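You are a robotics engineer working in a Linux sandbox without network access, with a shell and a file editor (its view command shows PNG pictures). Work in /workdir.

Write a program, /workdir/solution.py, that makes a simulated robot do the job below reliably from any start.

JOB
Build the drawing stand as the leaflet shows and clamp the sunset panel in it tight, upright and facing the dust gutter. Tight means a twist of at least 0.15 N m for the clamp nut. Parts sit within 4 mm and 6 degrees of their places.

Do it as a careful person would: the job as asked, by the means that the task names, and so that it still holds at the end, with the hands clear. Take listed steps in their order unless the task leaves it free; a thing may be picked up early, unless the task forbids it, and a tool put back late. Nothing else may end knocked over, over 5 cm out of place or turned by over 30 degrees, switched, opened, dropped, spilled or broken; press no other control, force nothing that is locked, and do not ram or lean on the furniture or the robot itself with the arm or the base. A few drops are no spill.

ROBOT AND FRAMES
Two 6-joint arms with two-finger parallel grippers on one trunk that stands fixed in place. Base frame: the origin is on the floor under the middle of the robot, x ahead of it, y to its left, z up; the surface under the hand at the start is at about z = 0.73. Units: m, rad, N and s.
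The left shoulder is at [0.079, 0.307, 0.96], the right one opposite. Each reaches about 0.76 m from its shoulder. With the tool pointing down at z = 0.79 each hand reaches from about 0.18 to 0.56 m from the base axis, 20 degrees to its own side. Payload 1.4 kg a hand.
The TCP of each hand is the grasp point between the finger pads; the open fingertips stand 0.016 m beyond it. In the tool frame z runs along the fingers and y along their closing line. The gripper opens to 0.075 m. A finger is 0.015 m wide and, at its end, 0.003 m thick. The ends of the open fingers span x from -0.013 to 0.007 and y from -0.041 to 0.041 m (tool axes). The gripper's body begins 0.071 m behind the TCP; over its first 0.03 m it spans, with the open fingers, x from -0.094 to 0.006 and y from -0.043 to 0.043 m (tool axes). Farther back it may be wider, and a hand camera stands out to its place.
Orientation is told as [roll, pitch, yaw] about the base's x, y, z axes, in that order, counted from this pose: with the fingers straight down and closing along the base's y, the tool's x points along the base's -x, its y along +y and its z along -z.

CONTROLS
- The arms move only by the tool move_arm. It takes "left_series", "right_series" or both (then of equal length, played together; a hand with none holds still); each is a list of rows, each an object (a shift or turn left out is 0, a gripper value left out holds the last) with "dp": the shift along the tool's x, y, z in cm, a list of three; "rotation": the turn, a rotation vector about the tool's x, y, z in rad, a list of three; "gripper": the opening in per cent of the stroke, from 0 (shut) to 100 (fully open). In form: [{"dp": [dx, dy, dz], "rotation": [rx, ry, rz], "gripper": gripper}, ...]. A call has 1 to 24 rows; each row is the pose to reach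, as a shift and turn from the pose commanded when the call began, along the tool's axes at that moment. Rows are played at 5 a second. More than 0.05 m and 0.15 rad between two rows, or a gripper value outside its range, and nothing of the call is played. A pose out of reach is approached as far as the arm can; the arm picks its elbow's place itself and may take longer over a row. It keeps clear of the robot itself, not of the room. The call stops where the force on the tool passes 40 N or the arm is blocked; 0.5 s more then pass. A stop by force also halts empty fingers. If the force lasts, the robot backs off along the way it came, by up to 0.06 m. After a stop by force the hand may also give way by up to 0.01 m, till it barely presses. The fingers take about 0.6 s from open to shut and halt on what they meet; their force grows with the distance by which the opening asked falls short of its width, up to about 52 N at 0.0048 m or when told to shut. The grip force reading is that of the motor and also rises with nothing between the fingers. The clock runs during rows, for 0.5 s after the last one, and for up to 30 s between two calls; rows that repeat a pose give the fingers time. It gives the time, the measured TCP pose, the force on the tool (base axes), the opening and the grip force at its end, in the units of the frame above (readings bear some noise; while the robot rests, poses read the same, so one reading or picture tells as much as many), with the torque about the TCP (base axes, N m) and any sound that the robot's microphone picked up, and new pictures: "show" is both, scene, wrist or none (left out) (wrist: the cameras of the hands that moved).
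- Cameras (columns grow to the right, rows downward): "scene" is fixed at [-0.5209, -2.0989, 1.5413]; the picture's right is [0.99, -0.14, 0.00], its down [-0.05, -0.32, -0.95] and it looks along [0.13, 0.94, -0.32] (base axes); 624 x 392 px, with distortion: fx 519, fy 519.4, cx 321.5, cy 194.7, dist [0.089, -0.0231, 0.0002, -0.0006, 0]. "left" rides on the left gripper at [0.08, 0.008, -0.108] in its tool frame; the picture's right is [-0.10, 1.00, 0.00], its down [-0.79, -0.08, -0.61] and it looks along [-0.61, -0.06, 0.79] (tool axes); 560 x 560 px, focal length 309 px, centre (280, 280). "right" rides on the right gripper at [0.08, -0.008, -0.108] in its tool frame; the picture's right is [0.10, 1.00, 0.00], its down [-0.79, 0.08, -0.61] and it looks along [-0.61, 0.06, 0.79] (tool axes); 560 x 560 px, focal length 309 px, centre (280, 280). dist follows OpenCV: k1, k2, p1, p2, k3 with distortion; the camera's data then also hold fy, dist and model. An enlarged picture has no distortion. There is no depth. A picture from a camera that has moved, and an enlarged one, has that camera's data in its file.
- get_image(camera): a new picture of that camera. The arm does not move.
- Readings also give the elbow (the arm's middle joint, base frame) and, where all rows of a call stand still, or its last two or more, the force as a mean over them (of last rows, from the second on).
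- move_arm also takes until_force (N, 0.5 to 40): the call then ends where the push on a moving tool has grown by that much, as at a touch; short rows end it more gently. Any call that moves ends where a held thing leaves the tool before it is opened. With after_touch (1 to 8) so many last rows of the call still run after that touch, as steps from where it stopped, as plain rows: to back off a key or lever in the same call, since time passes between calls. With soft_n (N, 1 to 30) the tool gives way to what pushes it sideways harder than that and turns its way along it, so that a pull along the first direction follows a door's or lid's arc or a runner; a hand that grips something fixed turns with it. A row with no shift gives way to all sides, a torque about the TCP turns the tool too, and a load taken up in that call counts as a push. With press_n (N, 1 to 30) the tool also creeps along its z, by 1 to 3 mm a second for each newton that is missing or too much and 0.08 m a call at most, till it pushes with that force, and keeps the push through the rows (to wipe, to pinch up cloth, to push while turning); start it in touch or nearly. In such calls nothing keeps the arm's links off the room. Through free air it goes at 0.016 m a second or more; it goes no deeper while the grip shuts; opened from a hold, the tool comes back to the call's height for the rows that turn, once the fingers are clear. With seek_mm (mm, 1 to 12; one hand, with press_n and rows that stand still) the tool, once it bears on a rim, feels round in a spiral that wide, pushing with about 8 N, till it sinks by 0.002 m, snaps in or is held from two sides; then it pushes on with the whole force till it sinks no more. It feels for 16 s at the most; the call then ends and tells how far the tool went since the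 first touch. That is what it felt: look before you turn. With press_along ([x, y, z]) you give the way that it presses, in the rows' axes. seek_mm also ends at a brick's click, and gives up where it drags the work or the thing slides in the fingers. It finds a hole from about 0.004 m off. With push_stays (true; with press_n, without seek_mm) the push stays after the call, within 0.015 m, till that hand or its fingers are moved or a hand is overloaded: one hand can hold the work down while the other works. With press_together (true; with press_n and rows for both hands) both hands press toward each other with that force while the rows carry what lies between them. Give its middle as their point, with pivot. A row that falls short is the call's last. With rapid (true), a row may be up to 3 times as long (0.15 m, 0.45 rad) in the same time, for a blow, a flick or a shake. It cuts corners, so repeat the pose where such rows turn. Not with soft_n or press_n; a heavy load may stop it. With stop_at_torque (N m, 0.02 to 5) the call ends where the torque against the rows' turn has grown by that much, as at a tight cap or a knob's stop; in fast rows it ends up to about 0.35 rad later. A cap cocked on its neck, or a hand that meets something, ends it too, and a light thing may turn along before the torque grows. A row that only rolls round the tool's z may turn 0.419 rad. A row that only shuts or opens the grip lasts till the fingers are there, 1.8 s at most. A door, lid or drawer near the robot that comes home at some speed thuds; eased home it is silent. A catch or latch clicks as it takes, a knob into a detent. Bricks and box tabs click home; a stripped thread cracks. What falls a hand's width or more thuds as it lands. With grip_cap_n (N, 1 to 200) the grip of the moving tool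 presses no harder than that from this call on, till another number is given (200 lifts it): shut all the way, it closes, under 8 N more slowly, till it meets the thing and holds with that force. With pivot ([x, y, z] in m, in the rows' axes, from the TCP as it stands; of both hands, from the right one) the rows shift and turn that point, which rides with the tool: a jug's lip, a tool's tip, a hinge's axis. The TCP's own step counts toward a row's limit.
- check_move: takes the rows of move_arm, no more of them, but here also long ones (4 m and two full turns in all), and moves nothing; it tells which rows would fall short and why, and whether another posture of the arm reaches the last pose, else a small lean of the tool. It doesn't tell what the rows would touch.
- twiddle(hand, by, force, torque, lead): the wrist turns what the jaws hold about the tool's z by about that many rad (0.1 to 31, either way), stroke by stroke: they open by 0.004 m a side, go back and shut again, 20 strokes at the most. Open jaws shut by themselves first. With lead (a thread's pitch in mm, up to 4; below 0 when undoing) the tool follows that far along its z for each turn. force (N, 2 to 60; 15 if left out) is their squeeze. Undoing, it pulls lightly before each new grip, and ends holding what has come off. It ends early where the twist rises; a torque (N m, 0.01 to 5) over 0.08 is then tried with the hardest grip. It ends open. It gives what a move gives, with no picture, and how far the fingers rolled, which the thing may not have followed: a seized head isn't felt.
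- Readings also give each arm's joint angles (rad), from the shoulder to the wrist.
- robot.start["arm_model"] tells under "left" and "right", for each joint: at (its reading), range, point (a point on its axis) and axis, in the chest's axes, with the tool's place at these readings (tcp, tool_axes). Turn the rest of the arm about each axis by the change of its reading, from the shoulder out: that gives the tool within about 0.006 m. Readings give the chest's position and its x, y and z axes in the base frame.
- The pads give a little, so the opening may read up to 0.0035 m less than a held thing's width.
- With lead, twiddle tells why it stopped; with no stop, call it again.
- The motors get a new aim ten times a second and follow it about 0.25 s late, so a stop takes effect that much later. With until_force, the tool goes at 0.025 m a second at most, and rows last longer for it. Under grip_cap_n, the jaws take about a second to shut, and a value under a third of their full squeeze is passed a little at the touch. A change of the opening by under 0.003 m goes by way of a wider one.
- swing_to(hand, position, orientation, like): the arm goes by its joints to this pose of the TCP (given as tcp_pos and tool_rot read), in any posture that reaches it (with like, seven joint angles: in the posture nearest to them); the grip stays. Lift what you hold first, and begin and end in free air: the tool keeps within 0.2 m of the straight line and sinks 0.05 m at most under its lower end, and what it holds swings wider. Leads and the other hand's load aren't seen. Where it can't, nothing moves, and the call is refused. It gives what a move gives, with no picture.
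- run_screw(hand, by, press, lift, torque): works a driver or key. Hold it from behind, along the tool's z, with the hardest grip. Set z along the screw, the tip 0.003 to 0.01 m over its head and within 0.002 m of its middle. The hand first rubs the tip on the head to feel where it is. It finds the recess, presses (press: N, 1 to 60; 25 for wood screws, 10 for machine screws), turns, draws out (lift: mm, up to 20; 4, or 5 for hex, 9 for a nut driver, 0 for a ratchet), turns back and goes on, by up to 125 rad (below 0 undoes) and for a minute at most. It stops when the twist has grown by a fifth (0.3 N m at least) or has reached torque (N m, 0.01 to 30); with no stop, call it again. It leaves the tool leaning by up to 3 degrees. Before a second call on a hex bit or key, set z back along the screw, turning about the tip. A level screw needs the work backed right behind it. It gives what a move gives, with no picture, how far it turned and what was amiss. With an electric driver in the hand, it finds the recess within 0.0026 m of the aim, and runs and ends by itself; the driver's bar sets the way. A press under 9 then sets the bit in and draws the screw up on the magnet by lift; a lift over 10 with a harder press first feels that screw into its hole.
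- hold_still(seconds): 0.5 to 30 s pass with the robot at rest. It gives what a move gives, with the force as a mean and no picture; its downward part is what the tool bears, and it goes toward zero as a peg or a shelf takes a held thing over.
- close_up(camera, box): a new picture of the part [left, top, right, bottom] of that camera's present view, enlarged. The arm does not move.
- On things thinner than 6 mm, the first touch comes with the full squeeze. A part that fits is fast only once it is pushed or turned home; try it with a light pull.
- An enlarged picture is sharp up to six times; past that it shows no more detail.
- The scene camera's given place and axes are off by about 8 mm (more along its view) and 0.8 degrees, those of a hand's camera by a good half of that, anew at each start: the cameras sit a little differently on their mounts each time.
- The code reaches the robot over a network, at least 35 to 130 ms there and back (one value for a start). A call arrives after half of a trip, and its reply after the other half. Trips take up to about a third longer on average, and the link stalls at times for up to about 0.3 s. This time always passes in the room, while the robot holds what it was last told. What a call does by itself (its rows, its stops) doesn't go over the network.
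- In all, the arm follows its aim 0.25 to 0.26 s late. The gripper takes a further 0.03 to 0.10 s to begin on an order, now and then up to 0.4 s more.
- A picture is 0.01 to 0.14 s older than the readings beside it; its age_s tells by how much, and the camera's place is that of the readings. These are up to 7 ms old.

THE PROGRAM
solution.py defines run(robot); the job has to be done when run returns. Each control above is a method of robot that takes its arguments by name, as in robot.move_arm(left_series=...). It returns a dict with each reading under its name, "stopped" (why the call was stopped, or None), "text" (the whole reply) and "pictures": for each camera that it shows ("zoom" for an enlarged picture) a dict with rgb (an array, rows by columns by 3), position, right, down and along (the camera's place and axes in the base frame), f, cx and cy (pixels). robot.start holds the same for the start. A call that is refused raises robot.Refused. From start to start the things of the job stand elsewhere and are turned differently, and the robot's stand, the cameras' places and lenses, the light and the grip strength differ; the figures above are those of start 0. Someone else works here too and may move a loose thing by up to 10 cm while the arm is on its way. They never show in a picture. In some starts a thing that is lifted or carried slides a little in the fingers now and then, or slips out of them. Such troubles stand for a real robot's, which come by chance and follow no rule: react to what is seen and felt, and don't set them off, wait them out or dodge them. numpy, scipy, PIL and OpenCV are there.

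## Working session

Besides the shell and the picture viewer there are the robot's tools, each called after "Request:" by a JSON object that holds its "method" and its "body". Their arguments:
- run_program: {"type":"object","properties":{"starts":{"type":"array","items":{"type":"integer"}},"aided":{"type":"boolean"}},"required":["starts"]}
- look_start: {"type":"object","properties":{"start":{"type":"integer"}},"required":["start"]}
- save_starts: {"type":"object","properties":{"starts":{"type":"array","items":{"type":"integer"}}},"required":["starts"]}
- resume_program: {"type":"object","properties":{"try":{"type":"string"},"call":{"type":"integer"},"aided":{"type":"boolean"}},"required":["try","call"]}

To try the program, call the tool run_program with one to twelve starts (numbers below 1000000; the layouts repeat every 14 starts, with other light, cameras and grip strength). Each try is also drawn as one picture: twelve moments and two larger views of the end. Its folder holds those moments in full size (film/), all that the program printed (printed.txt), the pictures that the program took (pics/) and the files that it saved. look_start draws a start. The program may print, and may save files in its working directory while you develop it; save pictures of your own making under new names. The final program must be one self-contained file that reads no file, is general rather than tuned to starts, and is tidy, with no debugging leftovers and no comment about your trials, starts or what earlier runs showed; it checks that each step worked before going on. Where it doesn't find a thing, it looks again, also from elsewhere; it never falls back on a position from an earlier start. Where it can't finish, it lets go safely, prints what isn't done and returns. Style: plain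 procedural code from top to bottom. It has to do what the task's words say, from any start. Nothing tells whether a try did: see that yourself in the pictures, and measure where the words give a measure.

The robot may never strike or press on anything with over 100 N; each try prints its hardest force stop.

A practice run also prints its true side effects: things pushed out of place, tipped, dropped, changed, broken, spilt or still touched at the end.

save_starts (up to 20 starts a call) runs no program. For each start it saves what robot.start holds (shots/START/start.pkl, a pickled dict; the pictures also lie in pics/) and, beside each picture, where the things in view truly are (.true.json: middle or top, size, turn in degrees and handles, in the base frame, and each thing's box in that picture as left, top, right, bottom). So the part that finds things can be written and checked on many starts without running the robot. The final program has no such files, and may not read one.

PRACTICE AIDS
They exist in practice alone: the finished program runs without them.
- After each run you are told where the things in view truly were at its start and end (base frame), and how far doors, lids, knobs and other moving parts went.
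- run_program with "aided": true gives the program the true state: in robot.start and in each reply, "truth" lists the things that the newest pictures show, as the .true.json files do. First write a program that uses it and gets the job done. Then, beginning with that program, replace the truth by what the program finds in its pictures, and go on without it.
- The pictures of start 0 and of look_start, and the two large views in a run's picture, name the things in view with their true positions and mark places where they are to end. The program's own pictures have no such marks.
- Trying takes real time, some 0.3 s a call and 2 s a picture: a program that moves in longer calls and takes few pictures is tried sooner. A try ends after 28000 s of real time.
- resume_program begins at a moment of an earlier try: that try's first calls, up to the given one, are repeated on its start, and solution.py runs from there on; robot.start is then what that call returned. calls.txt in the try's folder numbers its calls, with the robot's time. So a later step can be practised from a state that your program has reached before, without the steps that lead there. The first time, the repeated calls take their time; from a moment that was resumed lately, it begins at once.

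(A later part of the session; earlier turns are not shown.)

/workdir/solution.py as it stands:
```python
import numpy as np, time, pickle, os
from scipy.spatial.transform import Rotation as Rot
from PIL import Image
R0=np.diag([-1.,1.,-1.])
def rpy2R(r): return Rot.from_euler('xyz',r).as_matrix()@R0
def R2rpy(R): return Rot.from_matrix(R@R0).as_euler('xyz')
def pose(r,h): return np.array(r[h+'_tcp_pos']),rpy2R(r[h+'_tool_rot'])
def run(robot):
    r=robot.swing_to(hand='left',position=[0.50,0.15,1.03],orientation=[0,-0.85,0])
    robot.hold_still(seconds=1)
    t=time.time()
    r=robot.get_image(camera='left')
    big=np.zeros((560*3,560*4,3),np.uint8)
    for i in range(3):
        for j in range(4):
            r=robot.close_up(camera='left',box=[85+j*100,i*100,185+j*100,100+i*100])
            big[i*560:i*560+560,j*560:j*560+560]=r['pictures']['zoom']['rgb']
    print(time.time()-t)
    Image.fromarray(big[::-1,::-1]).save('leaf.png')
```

```bash
cd /workdir; cat > dev/kin.py <<'E'
import numpy as np, time, pickle, os, math
from scipy.spatial.transform import Rotation as Rot
from PIL import Image
R0=np.diag([-1.,1.,-1.])
def rpy2R(r): return Rot.from_euler('xyz',r).as_matrix()@R0
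def R2rpy(R): return Rot.from_matrix(R@R0).as_euler('xyz')
def frame(p=(0,0,0),R=None):
    T=np.eye(4);T[:3,3]=p
    if R is not None:T[:3,:3]=R
    return T
def rx(a): c,s=math.cos(a),math.sin(a); return np.array([[1,0,0,0],[0,c,-s,0],[0,s,c,0],[0,0,0,1.]])
def ry(a): c,s=math.cos(a),math.sin(a); return np.array([[c,0,s,0],[0,1,0,0],[-s,0,c,0],[0,0,0,1.]])
def rz(a): c,s=math.cos(a),math.sin(a); return np.array([[c,-s,0,0],[s,c,0,0],[0,0,1,0],[0,0,0,1.]])
def tr(x=0,y=0,z=0): return frame((x,y,z))
inv=np.linalg.inv
DOWN=frame(R=R0)
SIDE={'left':1,'right':-1}
def pose(r,h): return frame(r[h+'_tcp_pos'],rpy2R(r[h+'_tool_rot']))
def joints(r,h):
    q=r[h+'_joint angles'];s=SIDE[h]
    return np.array([-s*q[0],q[1],q[3]-np.pi/2,q[4],s*(q[5]-np.pi/2),-s*q[6]])
LO=np.array([-2.5,-1.536,-1.536,-1.536,-1.536,-2.059]);HI=np.array([2.5,2.059,1.483,1.536,1.536,2.059])
def chain(h,a):
    F=[tr(.06,.3*SIDE[h],.96)@rz(a[0])]
    F.append(F[-1]@tr(.02)@ry(a[1]))
    F.append(F[-1]@tr(0,0,.264)@ry(a[2]))
    F.append(F[-1]@tr(.245,0,.06)@ry(a[3]))
    F.append(F[-1]@tr(.074)@rz(a[4]))
    F.append(F[-1]@rx(a[5]))
    F.append(F[-1]@tr(.1663,0,-.044)@ry(np.pi/2))
    return F
def ik(h,T):
    W=T[:3,3]-.1663*T[:3,2]-.044*T[:3,0]-[.06,.3*SIDE[h],.96]
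    a1=math.atan2(W[1],W[0])
    M=rz(-a1)[:3,:3]@T[:3,:3]@ry(-np.pi/2)[:3,:3]
    a5=math.asin(max(-1,min(1,M[1,0])));phi=math.atan2(-M[2,0],M[0,0]);a6=math.atan2(-M[1,2],M[1,1])
    u=math.hypot(W[0],W[1])-.02-.074*math.cos(phi);v=W[2]+.074*math.sin(phi)
    d=math.hypot(u,v);l1=.264;l2=math.hypot(.245,.06)
    c=(d*d-l1*l1-l2*l2)/(2*l1*l2)
    b=math.acos(max(-1,min(1,c)))
    a2=math.atan2(u,v)-math.atan2(l2*math.sin(b),l1+l2*math.cos(b))
    a3=b-math.atan2(.245,.06)
    a=np.array([a1,a2,a3,phi-a2-a3,a5,a6])
    return a,min((a-LO).min(),(HI-a).min(),(l1+l2-d)*10)
E
cat > /tmp/k2.py <<'E'
import sys;sys.path.insert(0,'dev')
from kin import *
np.set_printoptions(precision=3,suppress=True,linewidth=150)
d=pickle.load(open('shots/1/start.pkl','rb'))
for h in SIDE: print(joints(d,h),ik(h,pose(d,h)),chain(h,joints(d,h))[-1][:3,3],d[h+'_tcp_pos'])
PAN=[(.659,-.225),(.609,-.175),(.611,-.135),(.659,-.125),(.609,-.275),(.573,-.29),(.669,-.074),(.674,-.138),(.609,-.225)]
for px,py in PAN:
  print(px,py)
  for lift in [0,.03]:
    out=[]
    for ang in range(-90,121,15):
        best=-9
        for flip in [0,np.pi]:
            a=np.radians(ang)
            # tool z = (0,sin a,-cos a)
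            for gy,gz in ([(-.08,.9),(-.08,.87),(-.08,.83),(-.04,.9),(0,.9),(.04,.9),(.08,.9)]):
                if gy>-.08 and abs(ang)>60 and not (gy==.08 and ang<0): continue
                if gz<.9 and ang<30: continue
                T=tr(px,py+gy,gz+lift)@rx(a)@rz(np.pi/2+flip)@DOWN
                best=max(best,ik('right',T)[1])
        out.append(best)
    print('  ',np.array(out))
E
python3 /tmp/k2.py
```

```text
[-0.593  0.365 -0.142  1.344  0.007 -0.59 ] (array([-0.592,  0.365, -0.141,  1.345,  0.007, -0.591]), np.float64(0.19118440487303734)) [0.321 0.096 0.97 ] [0.3211, 0.0964, 0.97]
[ 0.473  0.169 -0.112  1.513  0.005  0.468] (array([ 0.472,  0.17 , -0.112,  1.513,  0.004,  0.467]), np.float64(0.023456044308202362)) [ 0.294 -0.157  1.026] [0.2942, -0.1574, 1.0255]
0.659 -0.225
   [-1.583 -1.337 -1.113 -0.999 -0.941 -0.918 -0.902 -0.851 -0.771 -0.707 -0.682 -1.328 -1.61  -1.515 -1.413]
   [-1.582 -1.381 -1.183 -1.084 -1.036 -1.016 -0.998 -0.939 -0.847 -0.766 -0.72  -1.339 -1.609 -1.472 -1.341]
0.609 -0.175
   [-1.341 -1.08  -0.846 -0.676 -0.559 -0.478 -0.426 -0.374 -0.241 -0.176 -0.084 -0.651 -1.227 -1.17  -0.93 ]
   [-1.387 -1.121 -0.916 -0.766 -0.661 -0.584 -0.53  -0.469 -0.31  -0.24  -0.126 -0.667 -1.275 -1.121 -0.881]
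0.611 -0.135
   [-1.436 -1.271 -1.035 -0.835 -0.679 -0.555 -0.46  -0.393 -0.228 -0.196 -0.058 -0.483 -1.226 -1.015 -0.83 ]
   [-1.435 -1.309 -1.102 -0.922 -0.778 -0.659 -0.563 -0.488 -0.273 -0.26  -0.1   -0.504 -1.274 -0.965 -0.78 ]
0.659 -0.125
   [-1.915 -1.744 -1.503 -1.303 -1.146 -1.021 -0.923 -0.851 -0.689 -0.67  -0.539 -0.894 -1.412 -1.125 -1.075]
   [-1.914 -1.78  -1.566 -1.384 -1.238 -1.118 -1.018 -0.939 -0.731 -0.729 -0.577 -0.914 -1.411 -1.071 -0.997]
0.609 -0.275
   [-1.339 -0.67  -0.481 -0.419 -0.387 -0.392 -0.427 -0.37  -0.314 -0.296 -0.331 -1.082 -1.313 -1.395 -1.182]
   [-1.388 -0.712 -0.543 -0.48  -0.468 -0.488 -0.531 -0.466 -0.396 -0.359 -0.37  -1.089 -1.321 -1.349 -1.11 ]
0.573 -0.29
   [-1.338 -0.425 -0.209 -0.138 -0.117 -0.122 -0.142 -0.112 -0.021 -0.02  -0.153 -0.828 -1.227 -1.447 -1.175]
   [-1.388 -0.479 -0.265 -0.194 -0.172 -0.176 -0.198 -0.166 -0.152 -0.16  -0.21  -0.834 -1.275 -1.399 -1.127]
0.669 -0.074
   [-2.223 -2.065 -1.822 -1.593 -1.395 -1.224 -1.079 -0.96  -0.752 -0.739 -0.637 -0.75  -1.473 -0.996 -1.037]
   [-2.223 -2.098 -1.881 -1.67  -1.483 -1.318 -1.172 -1.046 -0.793 -0.762 -0.673 -0.772 -1.472 -0.938 -0.957]
0.674 -0.138
   [-2.002 -1.823 -1.582 -1.393 -1.25  -1.14  -1.056 -0.997 -0.854 -0.821 -0.699 -1.098 -1.577 -1.318 -1.253]
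   [-2.002 -1.86  -1.644 -1.472 -1.34  -1.235 -1.15  -1.083 -0.894 -0.879 -0.736 -1.116 -1.577 -1.267 -1.177]
0.609 -0.225
   [-1.34  -0.875 -0.651 -0.53  -0.469 -0.444 -0.427 -0.371 -0.284 -0.214 -0.187 -0.866 -1.23  -1.304 -1.033]
   [-1.388 -0.922 -0.726 -0.623 -0.571 -0.55  -0.531 -0.467 -0.367 -0.278 -0.228 -0.878 -1.277 -1.257 -0.985]
```

```bash
cd /workdir; cat > /tmp/k2.py <<'E'
import sys;sys.path.insert(0,'dev')
from kin import *
np.set_printoptions(precision=2,suppress=True,linewidth=150)
PAN=[(.659,-.225),(.609,-.175),(.659,-.125),(.609,-.275),(.573,-.29),(.669,-.074),(.674,-.138)]
for px,py in PAN:
  print(px,py)
  for psi in [0,10,20,30,40]:
    out=[]
    for ang in range(0,121,15):
        best=-9
        for flip in [0,np.pi]:
            a=np.radians(ang)
            for gy,gz in ([(-.08,.9),(-.08,.87),(-.08,.83)]):
                if gz<.9 and ang<30: continue
                T=tr(px,py+gy,gz)@rz(-np.radians(psi))@rx(a)@rz(np.pi/2+flip)@DOWN
                m=min(ik('right',T)[1],ik('right',tr(0,0,.025)@T)[1])
                if m>best: best=m;bb=(flip,gz)
        out.append('%5.2f/%d/%.2f'%(best,bb[0],bb[1]))
    print('  ',psi,*out)
E
python3 /tmp/k2.py
```

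```text
0.659 -0.225
   0 -0.99/0/0.90 -1.00/0/0.90 -0.84/0/0.83 -0.92/0/0.83 -1.07/0/0.83 -1.34/0/0.83 -1.61/0/0.90 -1.51/0/0.90 -1.41/0/0.90
   10 -0.93/3/0.90 -0.84/3/0.90 -0.64/3/0.83 -0.65/0/0.83 -0.67/0/0.83 -0.81/0/0.83 -1.34/0/0.87 -1.03/0/0.90 -0.99/0/0.90
   20 -0.86/3/0.90 -0.67/3/0.90 -0.35/3/0.83 -0.27/3/0.83 -0.22/3/0.83 -0.10/0/0.83  0.03/0/0.90 -0.34/0/0.90 -0.51/0/0.90
   30 -0.79/3/0.90 -0.50/3/0.90 -0.08/3/0.83  0.11/3/0.83  0.16/0/0.83  0.34/0/0.90  0.21/0/0.90 -0.19/0/0.90 -0.27/0/0.87
   40 -0.73/3/0.90 -0.35/3/0.90 -0.09/3/0.90  0.11/0/0.83  0.49/0/0.83  0.49/0/0.90  0.40/0/0.90 -0.09/0/0.90 -0.35/3/0.90
0.609 -0.175
   0 -0.51/3/0.90 -0.48/3/0.90 -0.30/0/0.83 -0.33/0/0.83 -0.42/0/0.83 -0.66/0/0.83 -1.27/0/0.83 -1.17/0/0.90 -0.93/0/0.90
   10 -0.44/3/0.90 -0.31/3/0.90 -0.03/3/0.83 -0.01/3/0.83 -0.01/0/0.83 -0.05/0/0.83 -1.26/0/0.83 -0.74/3/0.90 -0.68/3/0.90
   20 -0.37/3/0.90 -0.14/3/0.90  0.24/3/0.83  0.26/3/0.87  0.42/0/0.83  0.27/0/0.90  0.09/0/0.90 -0.29/3/0.83 -0.42/3/0.90
   30 -0.31/3/0.90  0.01/3/0.90  0.13/0/0.83  0.46/0/0.83  0.61/0/0.90  0.40/0/0.90  0.28/0/0.90 -0.36/0/0.90 -0.31/3/0.83
   40 -0.25/3/0.90 -0.19/3/0.90  0.25/0/0.83  0.68/0/0.83  0.74/0/0.90  0.57/0/0.90  0.42/0/0.90 -0.25/0/0.90 -0.45/3/0.83
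0.659 -0.125
   0 -1.00/3/0.90 -0.92/3/0.90 -0.72/3/0.83 -0.74/0/0.83 -0.76/0/0.83 -0.91/0/0.83 -1.41/0/0.90 -1.13/0/0.90 -1.08/0/0.90
   10 -0.93/3/0.90 -0.75/3/0.90 -0.44/3/0.83 -0.36/3/0.83 -0.31/3/0.83 -0.20/0/0.83  0.02/0/0.90 -0.42/0/0.90 -0.59/0/0.90
   20 -0.86/3/0.90 -0.58/3/0.90 -0.16/3/0.83  0.02/3/0.83  0.07/0/0.83  0.34/0/0.83  0.20/0/0.90 -0.13/0/0.83 -0.22/0/0.90
   30 -0.80/3/0.90 -0.42/3/0.90 -0.08/3/0.90  0.03/0/0.83  0.40/0/0.83  0.49/0/0.90  0.39/0/0.90 -0.06/0/0.90 -0.33/0/0.83
   40 -0.75/3/0.90 -0.28/3/0.90 -0.24/0/0.83  0.23/0/0.83  0.66/0/0.83  0.67/0/0.90  0.55/0/0.90 -0.02/0/0.90 -0.36/0/0.90
0.609 -0.275
   0 -0.51/0/0.90 -0.58/0/0.90 -0.46/0/0.83 -0.60/0/0.83 -0.81/0/0.83 -1.09/0/0.83 -1.33/0/0.87 -1.40/0/0.90 -1.18/0/0.90
   10 -0.52/3/0.90 -0.50/3/0.90 -0.31/0/0.83 -0.35/0/0.83 -0.45/0/0.83 -0.69/0/0.83 -1.27/0/0.83 -1.18/0/0.90 -0.94/0/0.90
   20 -0.45/3/0.90 -0.32/3/0.90 -0.05/3/0.83 -0.03/3/0.83 -0.03/0/0.83 -0.08/0/0.83 -1.26/0/0.83 -0.76/0/0.90 -0.69/3/0.90
   30 -0.38/3/0.90 -0.15/3/0.90  0.23/3/0.83  0.27/3/0.87  0.39/0/0.83  0.27/0/0.90  0.09/0/0.90 -0.31/3/0.83 -0.43/3/0.90
   40 -0.32/3/0.90  0.01/3/0.90  0.12/0/0.83  0.45/0/0.83  0.61/0/0.87  0.39/0/0.90  0.27/0/0.90 -0.36/0/0.90 -0.32/3/0.83
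0.573 -0.29
   0 -0.19/0/0.90 -0.27/0/0.90 -0.18/0/0.83 -0.33/0/0.83 -0.55/0/0.83 -0.83/0/0.83 -1.27/0/0.83 -1.45/0/0.90 -1.18/0/0.90
   10 -0.22/3/0.90 -0.22/3/0.90 -0.08/3/0.83 -0.15/0/0.83 -0.28/0/0.83 -0.58/3/0.87 -1.26/0/0.83 -1.28/0/0.90 -1.02/0/0.90
   20 -0.19/3/0.90 -0.15/3/0.90  0.21/3/0.83  0.20/3/0.83  0.19/0/0.83 -0.03/0/0.83 -1.26/0/0.83 -0.94/0/0.90 -0.80/3/0.90
   30 -0.20/3/0.90  0.11/3/0.90  0.31/3/0.87  0.46/0/0.83  0.51/0/0.87  0.24/0/0.90  0.03/0/0.90 -0.65/3/0.83 -0.61/3/0.87
   40 -0.20/3/0.90  0.06/3/0.90  0.41/0/0.83  0.72/0/0.83  0.58/0/0.90  0.35/0/0.90  0.21/0/0.90 -0.55/3/0.90 -0.63/3/0.83
0.669 -0.074
   0 -1.16/3/0.90 -1.03/3/0.90 -0.79/3/0.83 -0.76/3/0.83 -0.75/0/0.83 -0.77/0/0.83 -1.47/0/0.90 -1.00/0/0.90 -1.04/0/0.90
   10 -1.09/3/0.90 -0.86/3/0.90 -0.50/3/0.83 -0.37/3/0.83 -0.26/3/0.83 -0.09/0/0.83  0.11/0/0.90 -0.25/0/0.90 -0.54/0/0.90
   20 -1.02/3/0.90 -0.69/3/0.90 -0.23/3/0.83 -0.00/3/0.83  0.04/0/0.83  0.36/0/0.83  0.30/0/0.90  0.02/0/0.90 -0.09/0/0.90
   30 -0.96/3/0.90 -0.54/3/0.90 -0.18/3/0.90 -0.07/0/0.83  0.33/0/0.83  0.57/0/0.90  0.49/0/0.90  0.05/0/0.90 -0.23/0/0.83
   40 -0.91/3/0.90 -0.41/3/0.90 -0.38/3/0.90  0.11/0/0.83  0.56/0/0.83  0.76/0/0.90  0.58/0/0.90  0.06/0/0.90 -0.27/0/0.90
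0.674 -0.138
   0 -1.13/3/0.90 -1.07/3/0.90 -0.89/3/0.83 -0.90/0/0.83 -0.94/0/0.83 -1.11/0/0.83 -1.58/0/0.90 -1.32/0/0.90 -1.25/0/0.90
   10 -1.06/3/0.90 -0.90/3/0.90 -0.60/3/0.83 -0.53/3/0.83 -0.50/3/0.83 -0.41/0/0.83  0.00/0/0.90 -0.63/0/0.90 -0.78/0/0.90
   20 -0.99/3/0.90 -0.73/3/0.90 -0.32/3/0.83 -0.15/3/0.83 -0.00/3/0.83  0.19/0/0.83  0.18/0/0.90 -0.02/0/0.87 -0.29/0/0.90
   30 -0.93/3/0.90 -0.57/3/0.90 -0.06/3/0.83 -0.10/3/0.90  0.23/0/0.83  0.47/0/0.90  0.37/0/0.90 -0.00/0/0.90 -0.14/0/0.83
   40 -0.87/3/0.90 -0.42/3/0.90 -0.26/3/0.90  0.08/0/0.83  0.50/0/0.83  0.65/0/0.90  0.57/0/0.90  0.03/0/0.90 -0.30/0/0.90
```

```bash
cd /workdir; cat dev/kin.py > solution.py; cat >> solution.py <<'E'
def run(robot):
    log=[]
    S=robot.start
    base=[t for t in S['truth'] if t['name']=='stand base'][0]
    c=np.array(base['centre'])
    rng=np.random.default_rng(0)
    park={'left':tr(.25,.45,1.0)@DOWN,'right':tr(.25,-.45,1.0)@DOWN}
    def swing(h,T):
        return robot.swing_to(hand=h,position=T[:3,3].tolist(),orientation=R2rpy(T[:3,:3]).tolist())
    for h in SIDE: swing(h,park[h])
    t0=time.time()
    for h in SIDE:
        n=0
        while n<30:
            yaw=rng.uniform(-np.pi,np.pi);tilt=rng.uniform(0,1.0);az=rng.uniform(-np.pi,np.pi)
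            Rm=rz(az)@ry(tilt)@rz(-az)@rz(yaw)@DOWN
            T=tr(*c)@Rm@tr(0,0,-rng.uniform(.16,.28))
            a,m=ik(h,T)
            if m<.1 or T[2,3]<.93 or T[0,3]>.47 or (T@[.08,0,-.1,1])[2]<.97: continue
            try: swing(h,T)
            except robot.Refused as e: print('ref',e); continue
            r=robot.hold_still(seconds=.5)
            p=robot.get_image(camera=h)
            log.append((h,r,p['pictures'][h]));n+=1
        swing(h,park[h])
    print(time.time()-t0)
    pickle.dump((S,log),open('log.pkl','wb'))
E
```

```text
(no output)
```

Request:
{"method": "run_program", "body": {"starts": [2,1], "aided": true}}

```text
start 2: the program ran to its end; ended at 164 s after 184 calls; force stops 0; side effects: none; picture: runs/005_start2/film.png
truly, at the start (base frame, m): stand base middle [0.433, 0.075, 0.761], turned 81.0 degrees; stand post middle [0.419, -0.185, 0.748], turned 180.0 degrees; stand post middle [0.475, -0.185, 0.748], turned 180.0 degrees; head rail middle [0.613, -0.32, 0.761], turned -30.0 degrees; grooved ledge middle [0.604, 0.166, 0.751], turned -70.0 degrees; dust gutter middle [0.547, 0.378, 0.749], turned -25.0 degrees; sunset panel middle [0.611, -0.135, 0.829], turned -90.0 degrees; panel clamp middle [0.38, 0.276, 0.746], turned 112.0 degrees; clamp nut middle [0.339, -0.134, 0.737], turned 119.0 degrees; drawing board middle [0.634, 0.065, 0.734], turned -90.0 degrees; slotted block middle [0.609, -0.135, 0.753], turned -90.0 degrees
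truly, at the end (base frame, m): stand base middle [0.433, 0.075, 0.761], turned 81.0 degrees; stand post middle [0.419, -0.185, 0.748], turned 180.0 degrees; stand post middle [0.475, -0.185, 0.748], turned 180.0 degrees; head rail middle [0.613, -0.32, 0.761], turned -30.0 degrees; grooved ledge middle [0.604, 0.166, 0.751], turned -70.0 degrees; dust gutter middle [0.547, 0.378, 0.749], turned -25.0 degrees; sunset panel middle [0.611, -0.135, 0.829], turned -90.0 degrees; panel clamp middle [0.38, 0.276, 0.746], turned 112.0 degrees; clamp nut middle [0.339, -0.134, 0.737], turned 119.0 degrees; rammer middle [0.502, 0.483, 0.756], turned -90.0 degrees; rammer holder middle [0.525, 0.535, 0.74], turned -90.0 degrees; press base middle [0.44, 0.765, 0.797], turned -90.0 degrees
186.19248747825623

start 1: the program ran to its end; ended at 160 s after 185 calls; force stops 0; side effects: none; picture: runs/005_start1/film.png
truly, at the start (base frame, m): stand base middle [0.349, 0.023, 0.759], turned -19.0 degrees; stand post middle [0.417, -0.225, 0.748], turned -180.0 degrees; stand post middle [0.473, -0.225, 0.748], turned -180.0 degrees; head rail middle [0.26, -0.277, 0.753], turned 66.0 degrees; grooved ledge middle [0.457, 0.285, 0.751], turned -70.0 degrees; dust gutter middle [0.324, 0.285, 0.74], turned -67.0 degrees; sunset panel middle [0.609, -0.175, 0.829], turned -90.0 degrees; panel clamp middle [0.568, 0.24, 0.75], turned 57.0 degrees; clamp nut middle [0.622, -0.422, 0.737], turned 62.0 degrees; drawing board middle [0.632, 0.025, 0.734], turned -90.0 degrees; slotted block middle [0.607, -0.175, 0.753], turned -90.0 degrees
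truly, at the end (base frame, m): stand base middle [0.349, 0.023, 0.759], turned -19.0 degrees; stand post middle [0.417, -0.225, 0.748], turned -180.0 degrees; stand post middle [0.473, -0.225, 0.748], turned -180.0 degrees; head rail middle [0.26, -0.277, 0.753], turned 66.0 degrees; grooved ledge middle [0.457, 0.285, 0.751], turned -70.0 degrees; dust gutter middle [0.324, 0.285, 0.74], turned -67.0 degrees; sunset panel middle [0.609, -0.175, 0.829], turned -90.0 degrees; panel clamp middle [0.568, 0.24, 0.75], turned 57.0 degrees; clamp nut middle [0.622, -0.422, 0.737], turned 62.0 degrees; rammer holder middle [0.525, 0.485, 0.74], turned -90.0 degrees; press base middle [0.44, 0.715, 0.797], turned -90.0 degrees
ref it found no way there; nothing moved
182.63878560066223
```

```bash
df -h /workdir /tmp; ls /workdir/runs
```

```text
Filesystem      Size  Used Avail Use% Mounted on
/dev/vda        252G  1.6G   80G   2% /
/dev/vda        252G  1.6G   80G   2% /
002_start1
003_start1
004_start1
005_start1
005_start2
```

```bash
cd /workdir; cat > /tmp/m.py <<'E'
import pickle,numpy as np,cv2
from PIL import Image
S,log=pickle.load(open('runs/005_start2/log.pkl','rb'))
ims=[l[2]['rgb'][:420] for l in log[0:60:7]]
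Image.fromarray(np.vstack([np.hstack(ims[i*3:i*3+3]) for i in range(3)])).save('pics/a.png')
E
python3 /tmp/m.py
```

```text
(no output)
```

View /workdir/pics/a.png

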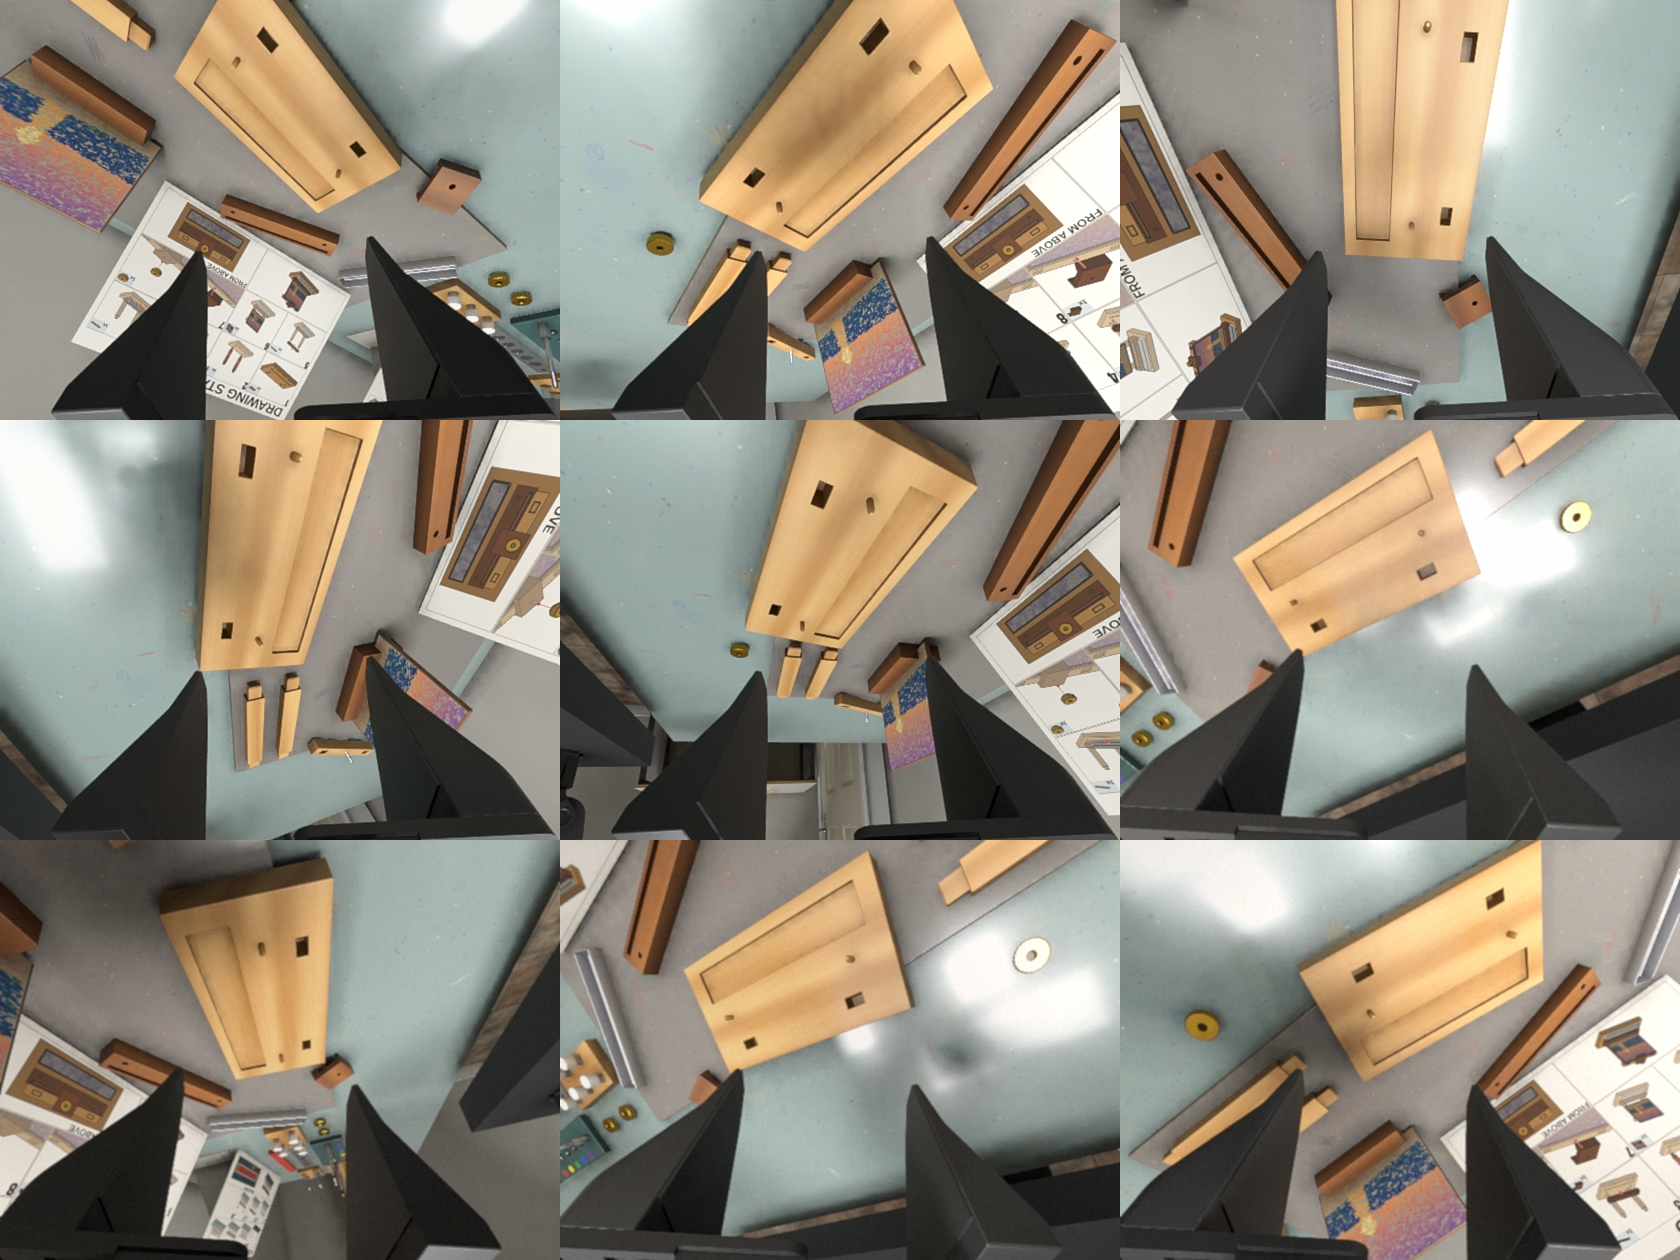

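```bash
cd /workdir; cat dev/kin.py > solution.py; cat >> solution.py <<'E'
def run(robot):
    log=[]
    S=robot.start
    TR={t['name']:t for t in S['truth']}
    rng=np.random.default_rng(0)
    park={'left':tr(.25,.45,1.0)@DOWN,'right':tr(.25,-.45,1.0)@DOWN}
    def swing(h,T):
        return robot.swing_to(hand=h,position=T[:3,3].tolist(),orientation=R2rpy(T[:3,:3]).tolist())
    for h in SIDE: swing(h,park[h])
    if TR['head rail']['centre'][0]<.3: names=['head rail','grooved ledge','stand post','dust gutter','stand base','slotted block']
    elif TR['panel clamp']['centre'][0]<.34: names=['panel clamp']
    else: names=['clamp nut']
    for nm in names:
        t=TR[nm];c=np.array(t['centre']);h='left' if c[1]>0 else 'right'
        cand=[]
        for k in range(20000):
            yaw=rng.uniform(-np.pi,np.pi);tilt=rng.uniform(0,1.4);az=rng.uniform(-np.pi,np.pi)
            Rm=rz(az)@ry(tilt)@rz(-az)@rz(yaw)@DOWN
            T=tr(*c)@Rm@tr(0,0,-rng.uniform(.12,.2)-(.1 if nm=='slotted block' else 0))
            a,m=ik(h,T)
            cam=(T@[.08,0,-.108,1])[:3]
            if m<.1 or T[2,3]<.81 or T[0,3]>.47 or cam[2]<.82 or chain(h,a)[4][2,3]<.87: continue
            d=(cam-c)/np.linalg.norm(cam-c);cand.append((d,T))
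        D=np.array([x[0] for x in cand]);pick=[int(np.argmax(D[:,2]))]
        for k in range(5): pick.append(int(np.argmin((D@D[pick].T).max(1))))
        for i in pick:
            T=cand[i][1]
            try:
                swing(h,tr(.3,.25*SIDE[h],.97)@DOWN);swing(h,T)
            except robot.Refused as e: print('ref',e); continue
            r=robot.hold_still(seconds=.5)
            p=robot.get_image(camera=h)
            P=p['pictures'][h]
            v=c-P['position'];z=v@P['along'];u=280+P['f']*(v@P['right'])/z;w=280+P['f']*(v@P['down'])/z
            s=min(140,max(t['size'])*.6*P['f']/z+25)
            w=max(w,s)
            q=robot.close_up(camera=h,box=[int(u-s),int(w-s),int(u-s)+int(2*s),int(w-s)+int(2*s)])
            log.append((h,r,P,q['pictures']['zoom'],nm))
        swing(h,tr(.3,.25*SIDE[h],.97)@DOWN)
        swing(h,park[h])
    pickle.dump((S,log),open('log.pkl','wb'))
E
```

```text
(no output)
```

Request:
{"method": "run_program", "body": {"starts": [1,11,3], "aided": true}}

```text
start 1: the program ran to its end; ended at 169 s after 185 calls; force stops 0; side effects: none; picture: runs/006_start1/film.png
truly, at the start (base frame, m): stand base middle [0.349, 0.023, 0.759], turned -19.0 degrees; stand post middle [0.417, -0.225, 0.748], turned -180.0 degrees; stand post middle [0.473, -0.225, 0.748], turned -180.0 degrees; head rail middle [0.26, -0.277, 0.753], turned 66.0 degrees; grooved ledge middle [0.457, 0.285, 0.751], turned -70.0 degrees; dust gutter middle [0.324, 0.285, 0.74], turned -67.0 degrees; sunset panel middle [0.609, -0.175, 0.829], turned -90.0 degrees; panel clamp middle [0.568, 0.24, 0.75], turned 57.0 degrees; clamp nut middle [0.622, -0.422, 0.737], turned 62.0 degrees; drawing board middle [0.632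, 0.025, 0.734], turned -90.0 degrees; slotted block middle [0.607, -0.175, 0.753], turned -90.0 degrees
truly, at the end (base frame, m): stand base middle [0.349, 0.023, 0.759], turned -19.0 degrees; stand post middle [0.417, -0.225, 0.748], turned -180.0 degrees; stand post middle [0.473, -0.225, 0.748], turned -180.0 degrees; head rail middle [0.26, -0.277, 0.753], turned 66.0 degrees; grooved ledge middle [0.457, 0.285, 0.751], turned -70.0 degrees; dust gutter middle [0.324, 0.285, 0.74], turned -67.0 degrees; sunset panel middle [0.609, -0.175, 0.829], turned -90.0 degrees; panel clamp middle [0.568, 0.24, 0.75], turned 57.0 degrees; clamp nut middle [0.622, -0.422, 0.737], turned 62.0 degrees; rammer holder middle [0.525, 0.485, 0.74], turned -90.0 degrees; rammer middle [0.548, 0.459, 0.756], turned -90.0 degrees; press base middle [0.44, 0.715, 0.797], turned -90.0 degrees
ref it found no way there; nothing moved
ref it found no way there; nothing moved
ref it found no way there; nothing moved

start 11: the program ran to its end; ended at 22 s after 25 calls; force stops 0; side effects: none; picture: runs/006_start11/film.png
truly, at the start (base frame, m): stand base middle [0.433, 0.035, 0.761], turned 179.0 degrees; stand post middle [0.417, -0.275, 0.748], turned -180.0 degrees; stand post middle [0.473, -0.275, 0.748], turned -180.0 degrees; head rail middle [0.529, -0.275, 0.762], turned -90.0 degrees; grooved ledge middle [0.34, 0.257, 0.748], turned 0.0 degrees; dust gutter middle [0.559, 0.247, 0.749], turned 105.0 degrees; sunset panel middle [0.609, -0.225, 0.829], turned -90.0 degrees; panel clamp middle [0.328, 0.158, 0.741], turned 40.0 degrees; clamp nut middle [0.512, -0.494, 0.737], turned 98.0 degrees; slotted block middle [0.607, -0.225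, 0.753], turned -90.0 degrees
truly, at the end (base frame, m): stand base middle [0.433, 0.035, 0.761], turned 179.0 degrees; stand post middle [0.417, -0.275, 0.748], turned -180.0 degrees; stand post middle [0.473, -0.275, 0.748], turned -180.0 degrees; head rail middle [0.529, -0.275, 0.762], turned -90.0 degrees; grooved ledge middle [0.34, 0.257, 0.748], turned 0.0 degrees; dust gutter middle [0.559, 0.247, 0.749], turned 105.0 degrees; sunset panel middle [0.609, -0.225, 0.829], turned -90.0 degrees; panel clamp middle [0.328, 0.158, 0.741], turned 40.0 degrees; clamp nut middle [0.512, -0.494, 0.737], turned 98.0 degrees; press nut middle [0.435, 0.4, 0.737], turned -90.0 degrees; rammer middle [0.502, 0.383, 0.756], turned -90.0 degrees; rammer holder middle [0.525, 0.435, 0.74], turned -90.0 degrees; press base middle [0.44, 0.665, 0.797], turned -90.0 degrees; yoke plate middle [0.533, 0.665, 0.735], turned -90.0 degrees
ref it found no way there; nothing moved
ref it found no way there; nothing moved
ref it found no way there; nothing moved

start 3: the program ran to its end; ended at 17 s after 22 calls; force stops 0; side effects: none; picture: runs/006_start3/film.png
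truly, at the start (base frame, m): stand base middle [0.423, 0.033, 0.76], turned 3.0 degrees; stand post middle [0.467, -0.175, 0.748], turned -180.0 degrees; stand post middle [0.523, -0.175, 0.748], turned -180.0 degrees; head rail middle [0.579, -0.175, 0.762], turned -90.0 degrees; grooved ledge middle [0.529, 0.35, 0.751], turned -102.0 degrees; dust gutter middle [0.259, 0.29, 0.74], turned -88.0 degrees; sunset panel middle [0.659, -0.125, 0.829], turned -90.0 degrees; panel clamp middle [0.644, 0.346, 0.75], turned -143.0 degrees; clamp nut middle [0.288, -0.126, 0.737], turned -16.0 degrees
truly, at the end (base frame, m): stand base middle [0.423, 0.033, 0.76], turned 3.0 degrees; stand post middle [0.467, -0.175, 0.748], turned -180.0 degrees; stand post middle [0.523, -0.175, 0.748], turned -180.0 degrees; head rail middle [0.579, -0.175, 0.762], turned -90.0 degrees; grooved ledge middle [0.529, 0.35, 0.751], turned -102.0 degrees; dust gutter middle [0.259, 0.29, 0.74], turned -88.0 degrees; sunset panel middle [0.659, -0.125, 0.829], turned -90.0 degrees; panel clamp middle [0.644, 0.346, 0.75], turned -143.0 degrees; clamp nut middle [0.288, -0.126, 0.737], turned -16.0 degrees; press nut middle [0.485, 0.5, 0.737], turned -90.0 degrees; press nut middle [0.485, 0.57, 0.737], turned -90.0 degrees; rammer middle [0.552, 0.483, 0.756], turned -90.0 degrees; rammer middle [0.552, 0.535, 0.756], turned -90.0 degrees; rammer middle [0.552, 0.587, 0.756], turned -90.0 degrees; rammer holder middle [0.575, 0.535, 0.74], turned -90.0 degrees; rammer middle [0.598, 0.509, 0.756], turned -90.0 degrees
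ref it found no way there; nothing moved
ref it found no way there; nothing moved
ref it found no way there; nothing moved
ref it found no way there; nothing moved
```

```bash
cd /workdir; cat > /tmp/m.py <<'E'
import pickle,numpy as np,cv2,collections
from PIL import Image
G=collections.defaultdict(list)
for s in [1,11,3]:
    S,log=pickle.load(open(f'runs/006_start{s}/log.pkl','rb'))
    for l in log: G[l[4]].append(l[3]['rgb'])
for k,ims in G.items():
    while len(ims)<6: ims.append(ims[0]*0)
    Image.fromarray(np.vstack([np.hstack(ims[i*3:i*3+3]) for i in range(2)])).save('pics/p_%s.png'%k.split()[1])
E
python3 /tmp/m.py; ls pics
```

```text
a.png
m0.png
m1.png
m2.png
m3.png
p_base.png
p_block.png
p_clamp.png
p_gutter.png
p_ledge.png
p_nut.png
p_post.png
p_rail.png
```

View /workdir/pics/p_rail.png

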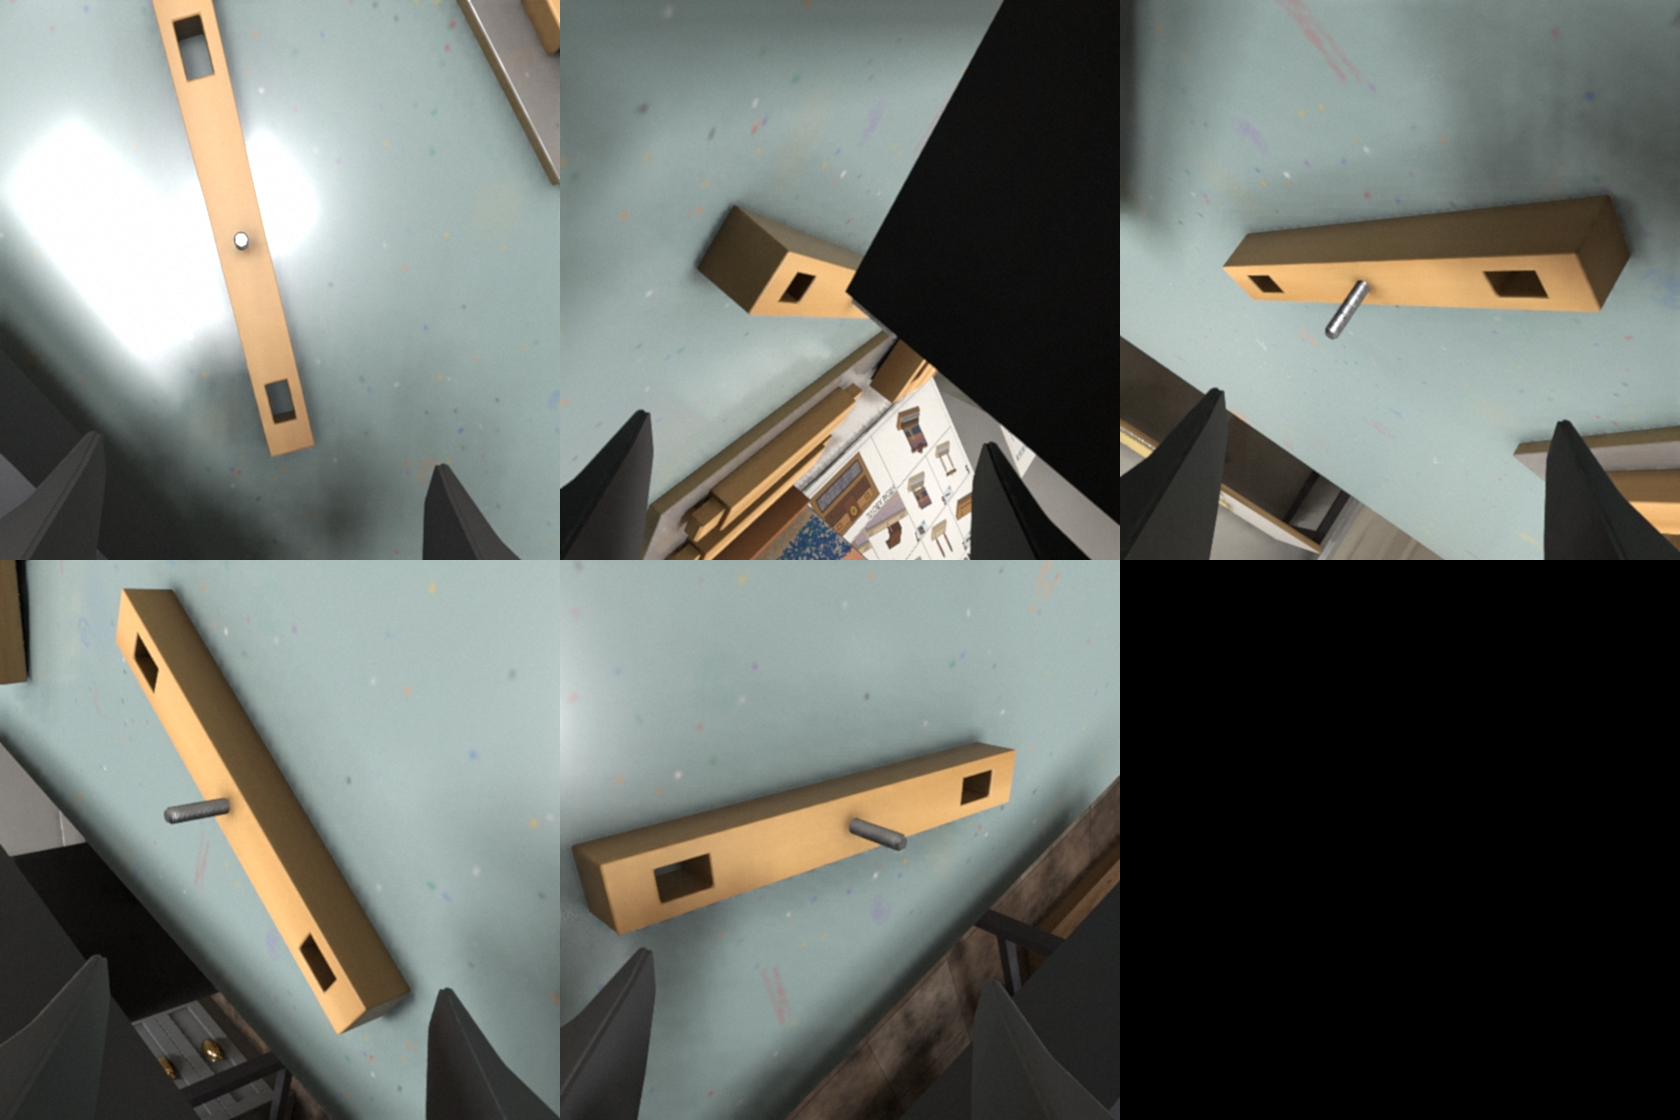

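View /workdir/pics/p_post.png

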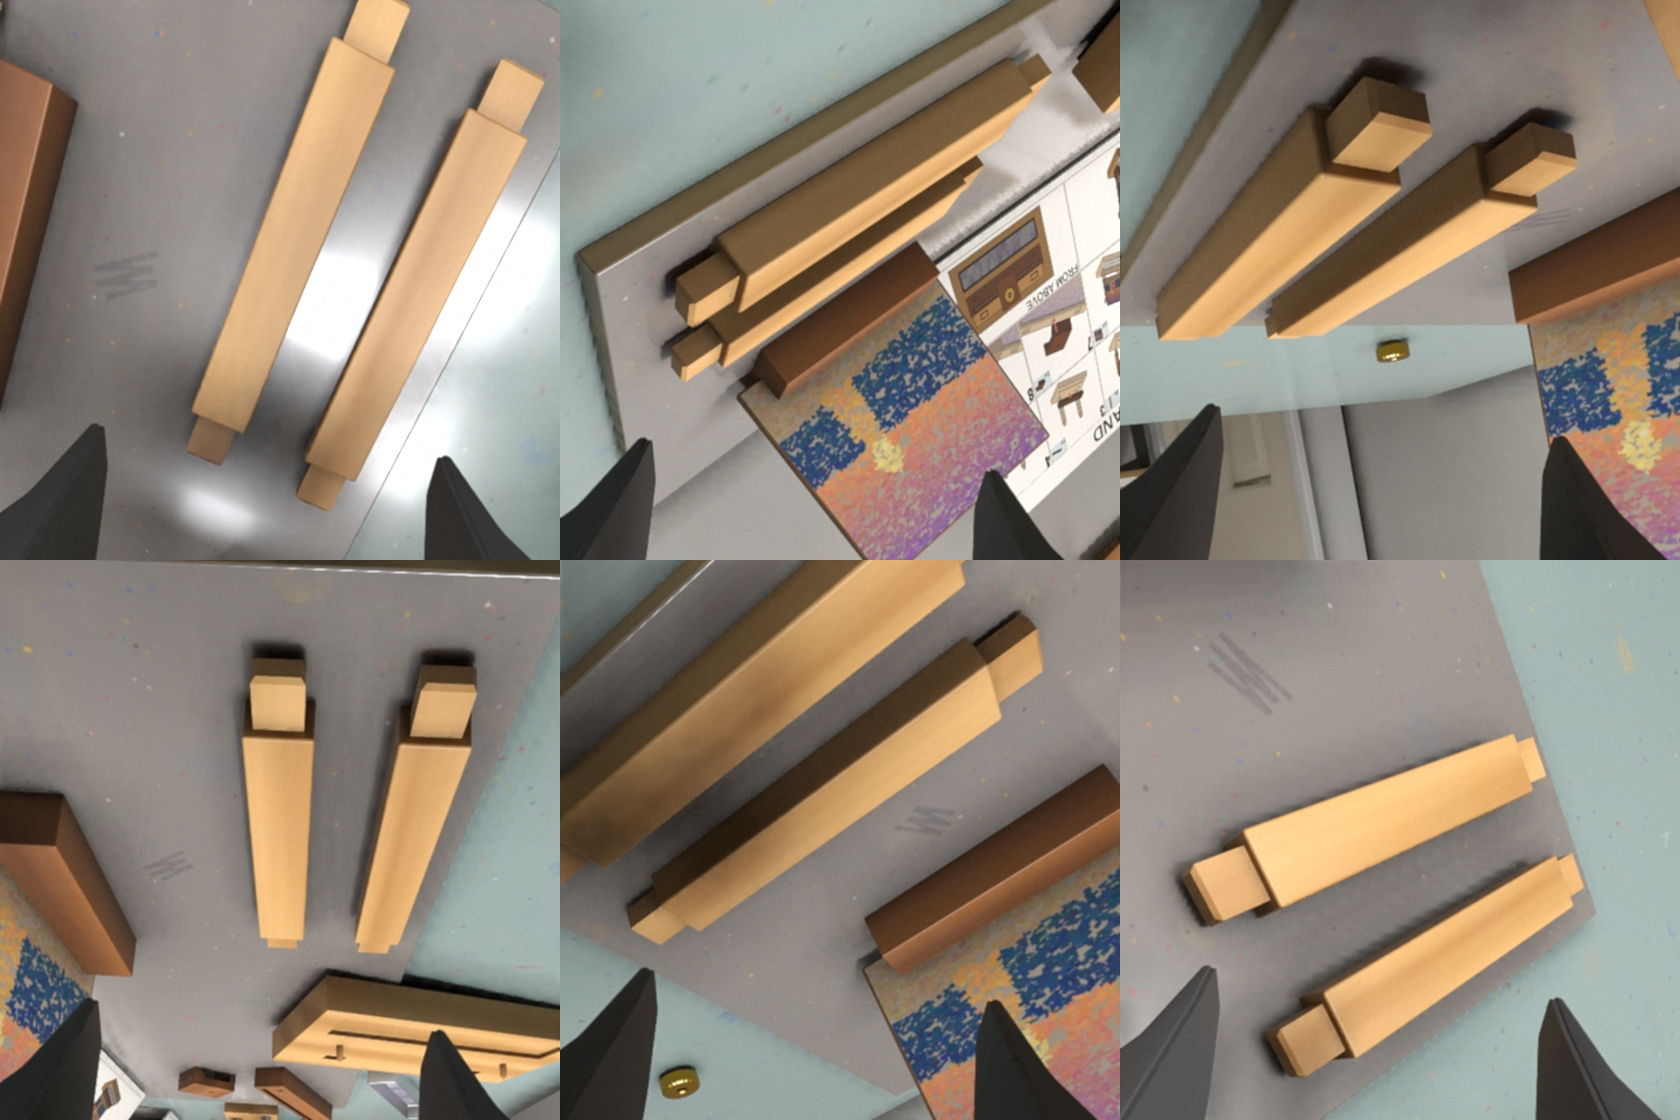

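```bash
cd /workdir; python3 -c "
from PIL import Image; import numpy as np
a=np.array(Image.open('pics/p_clamp.png'))[:560];b=np.array(Image.open('pics/p_nut.png'))[:560];b[:,1120:]=np.array(Image.open('pics/p_ledge.png'))[:560,:560]
Image.fromarray(np.vstack([a,b])).save('pics/a.png')"
```

```text
(no output)
```

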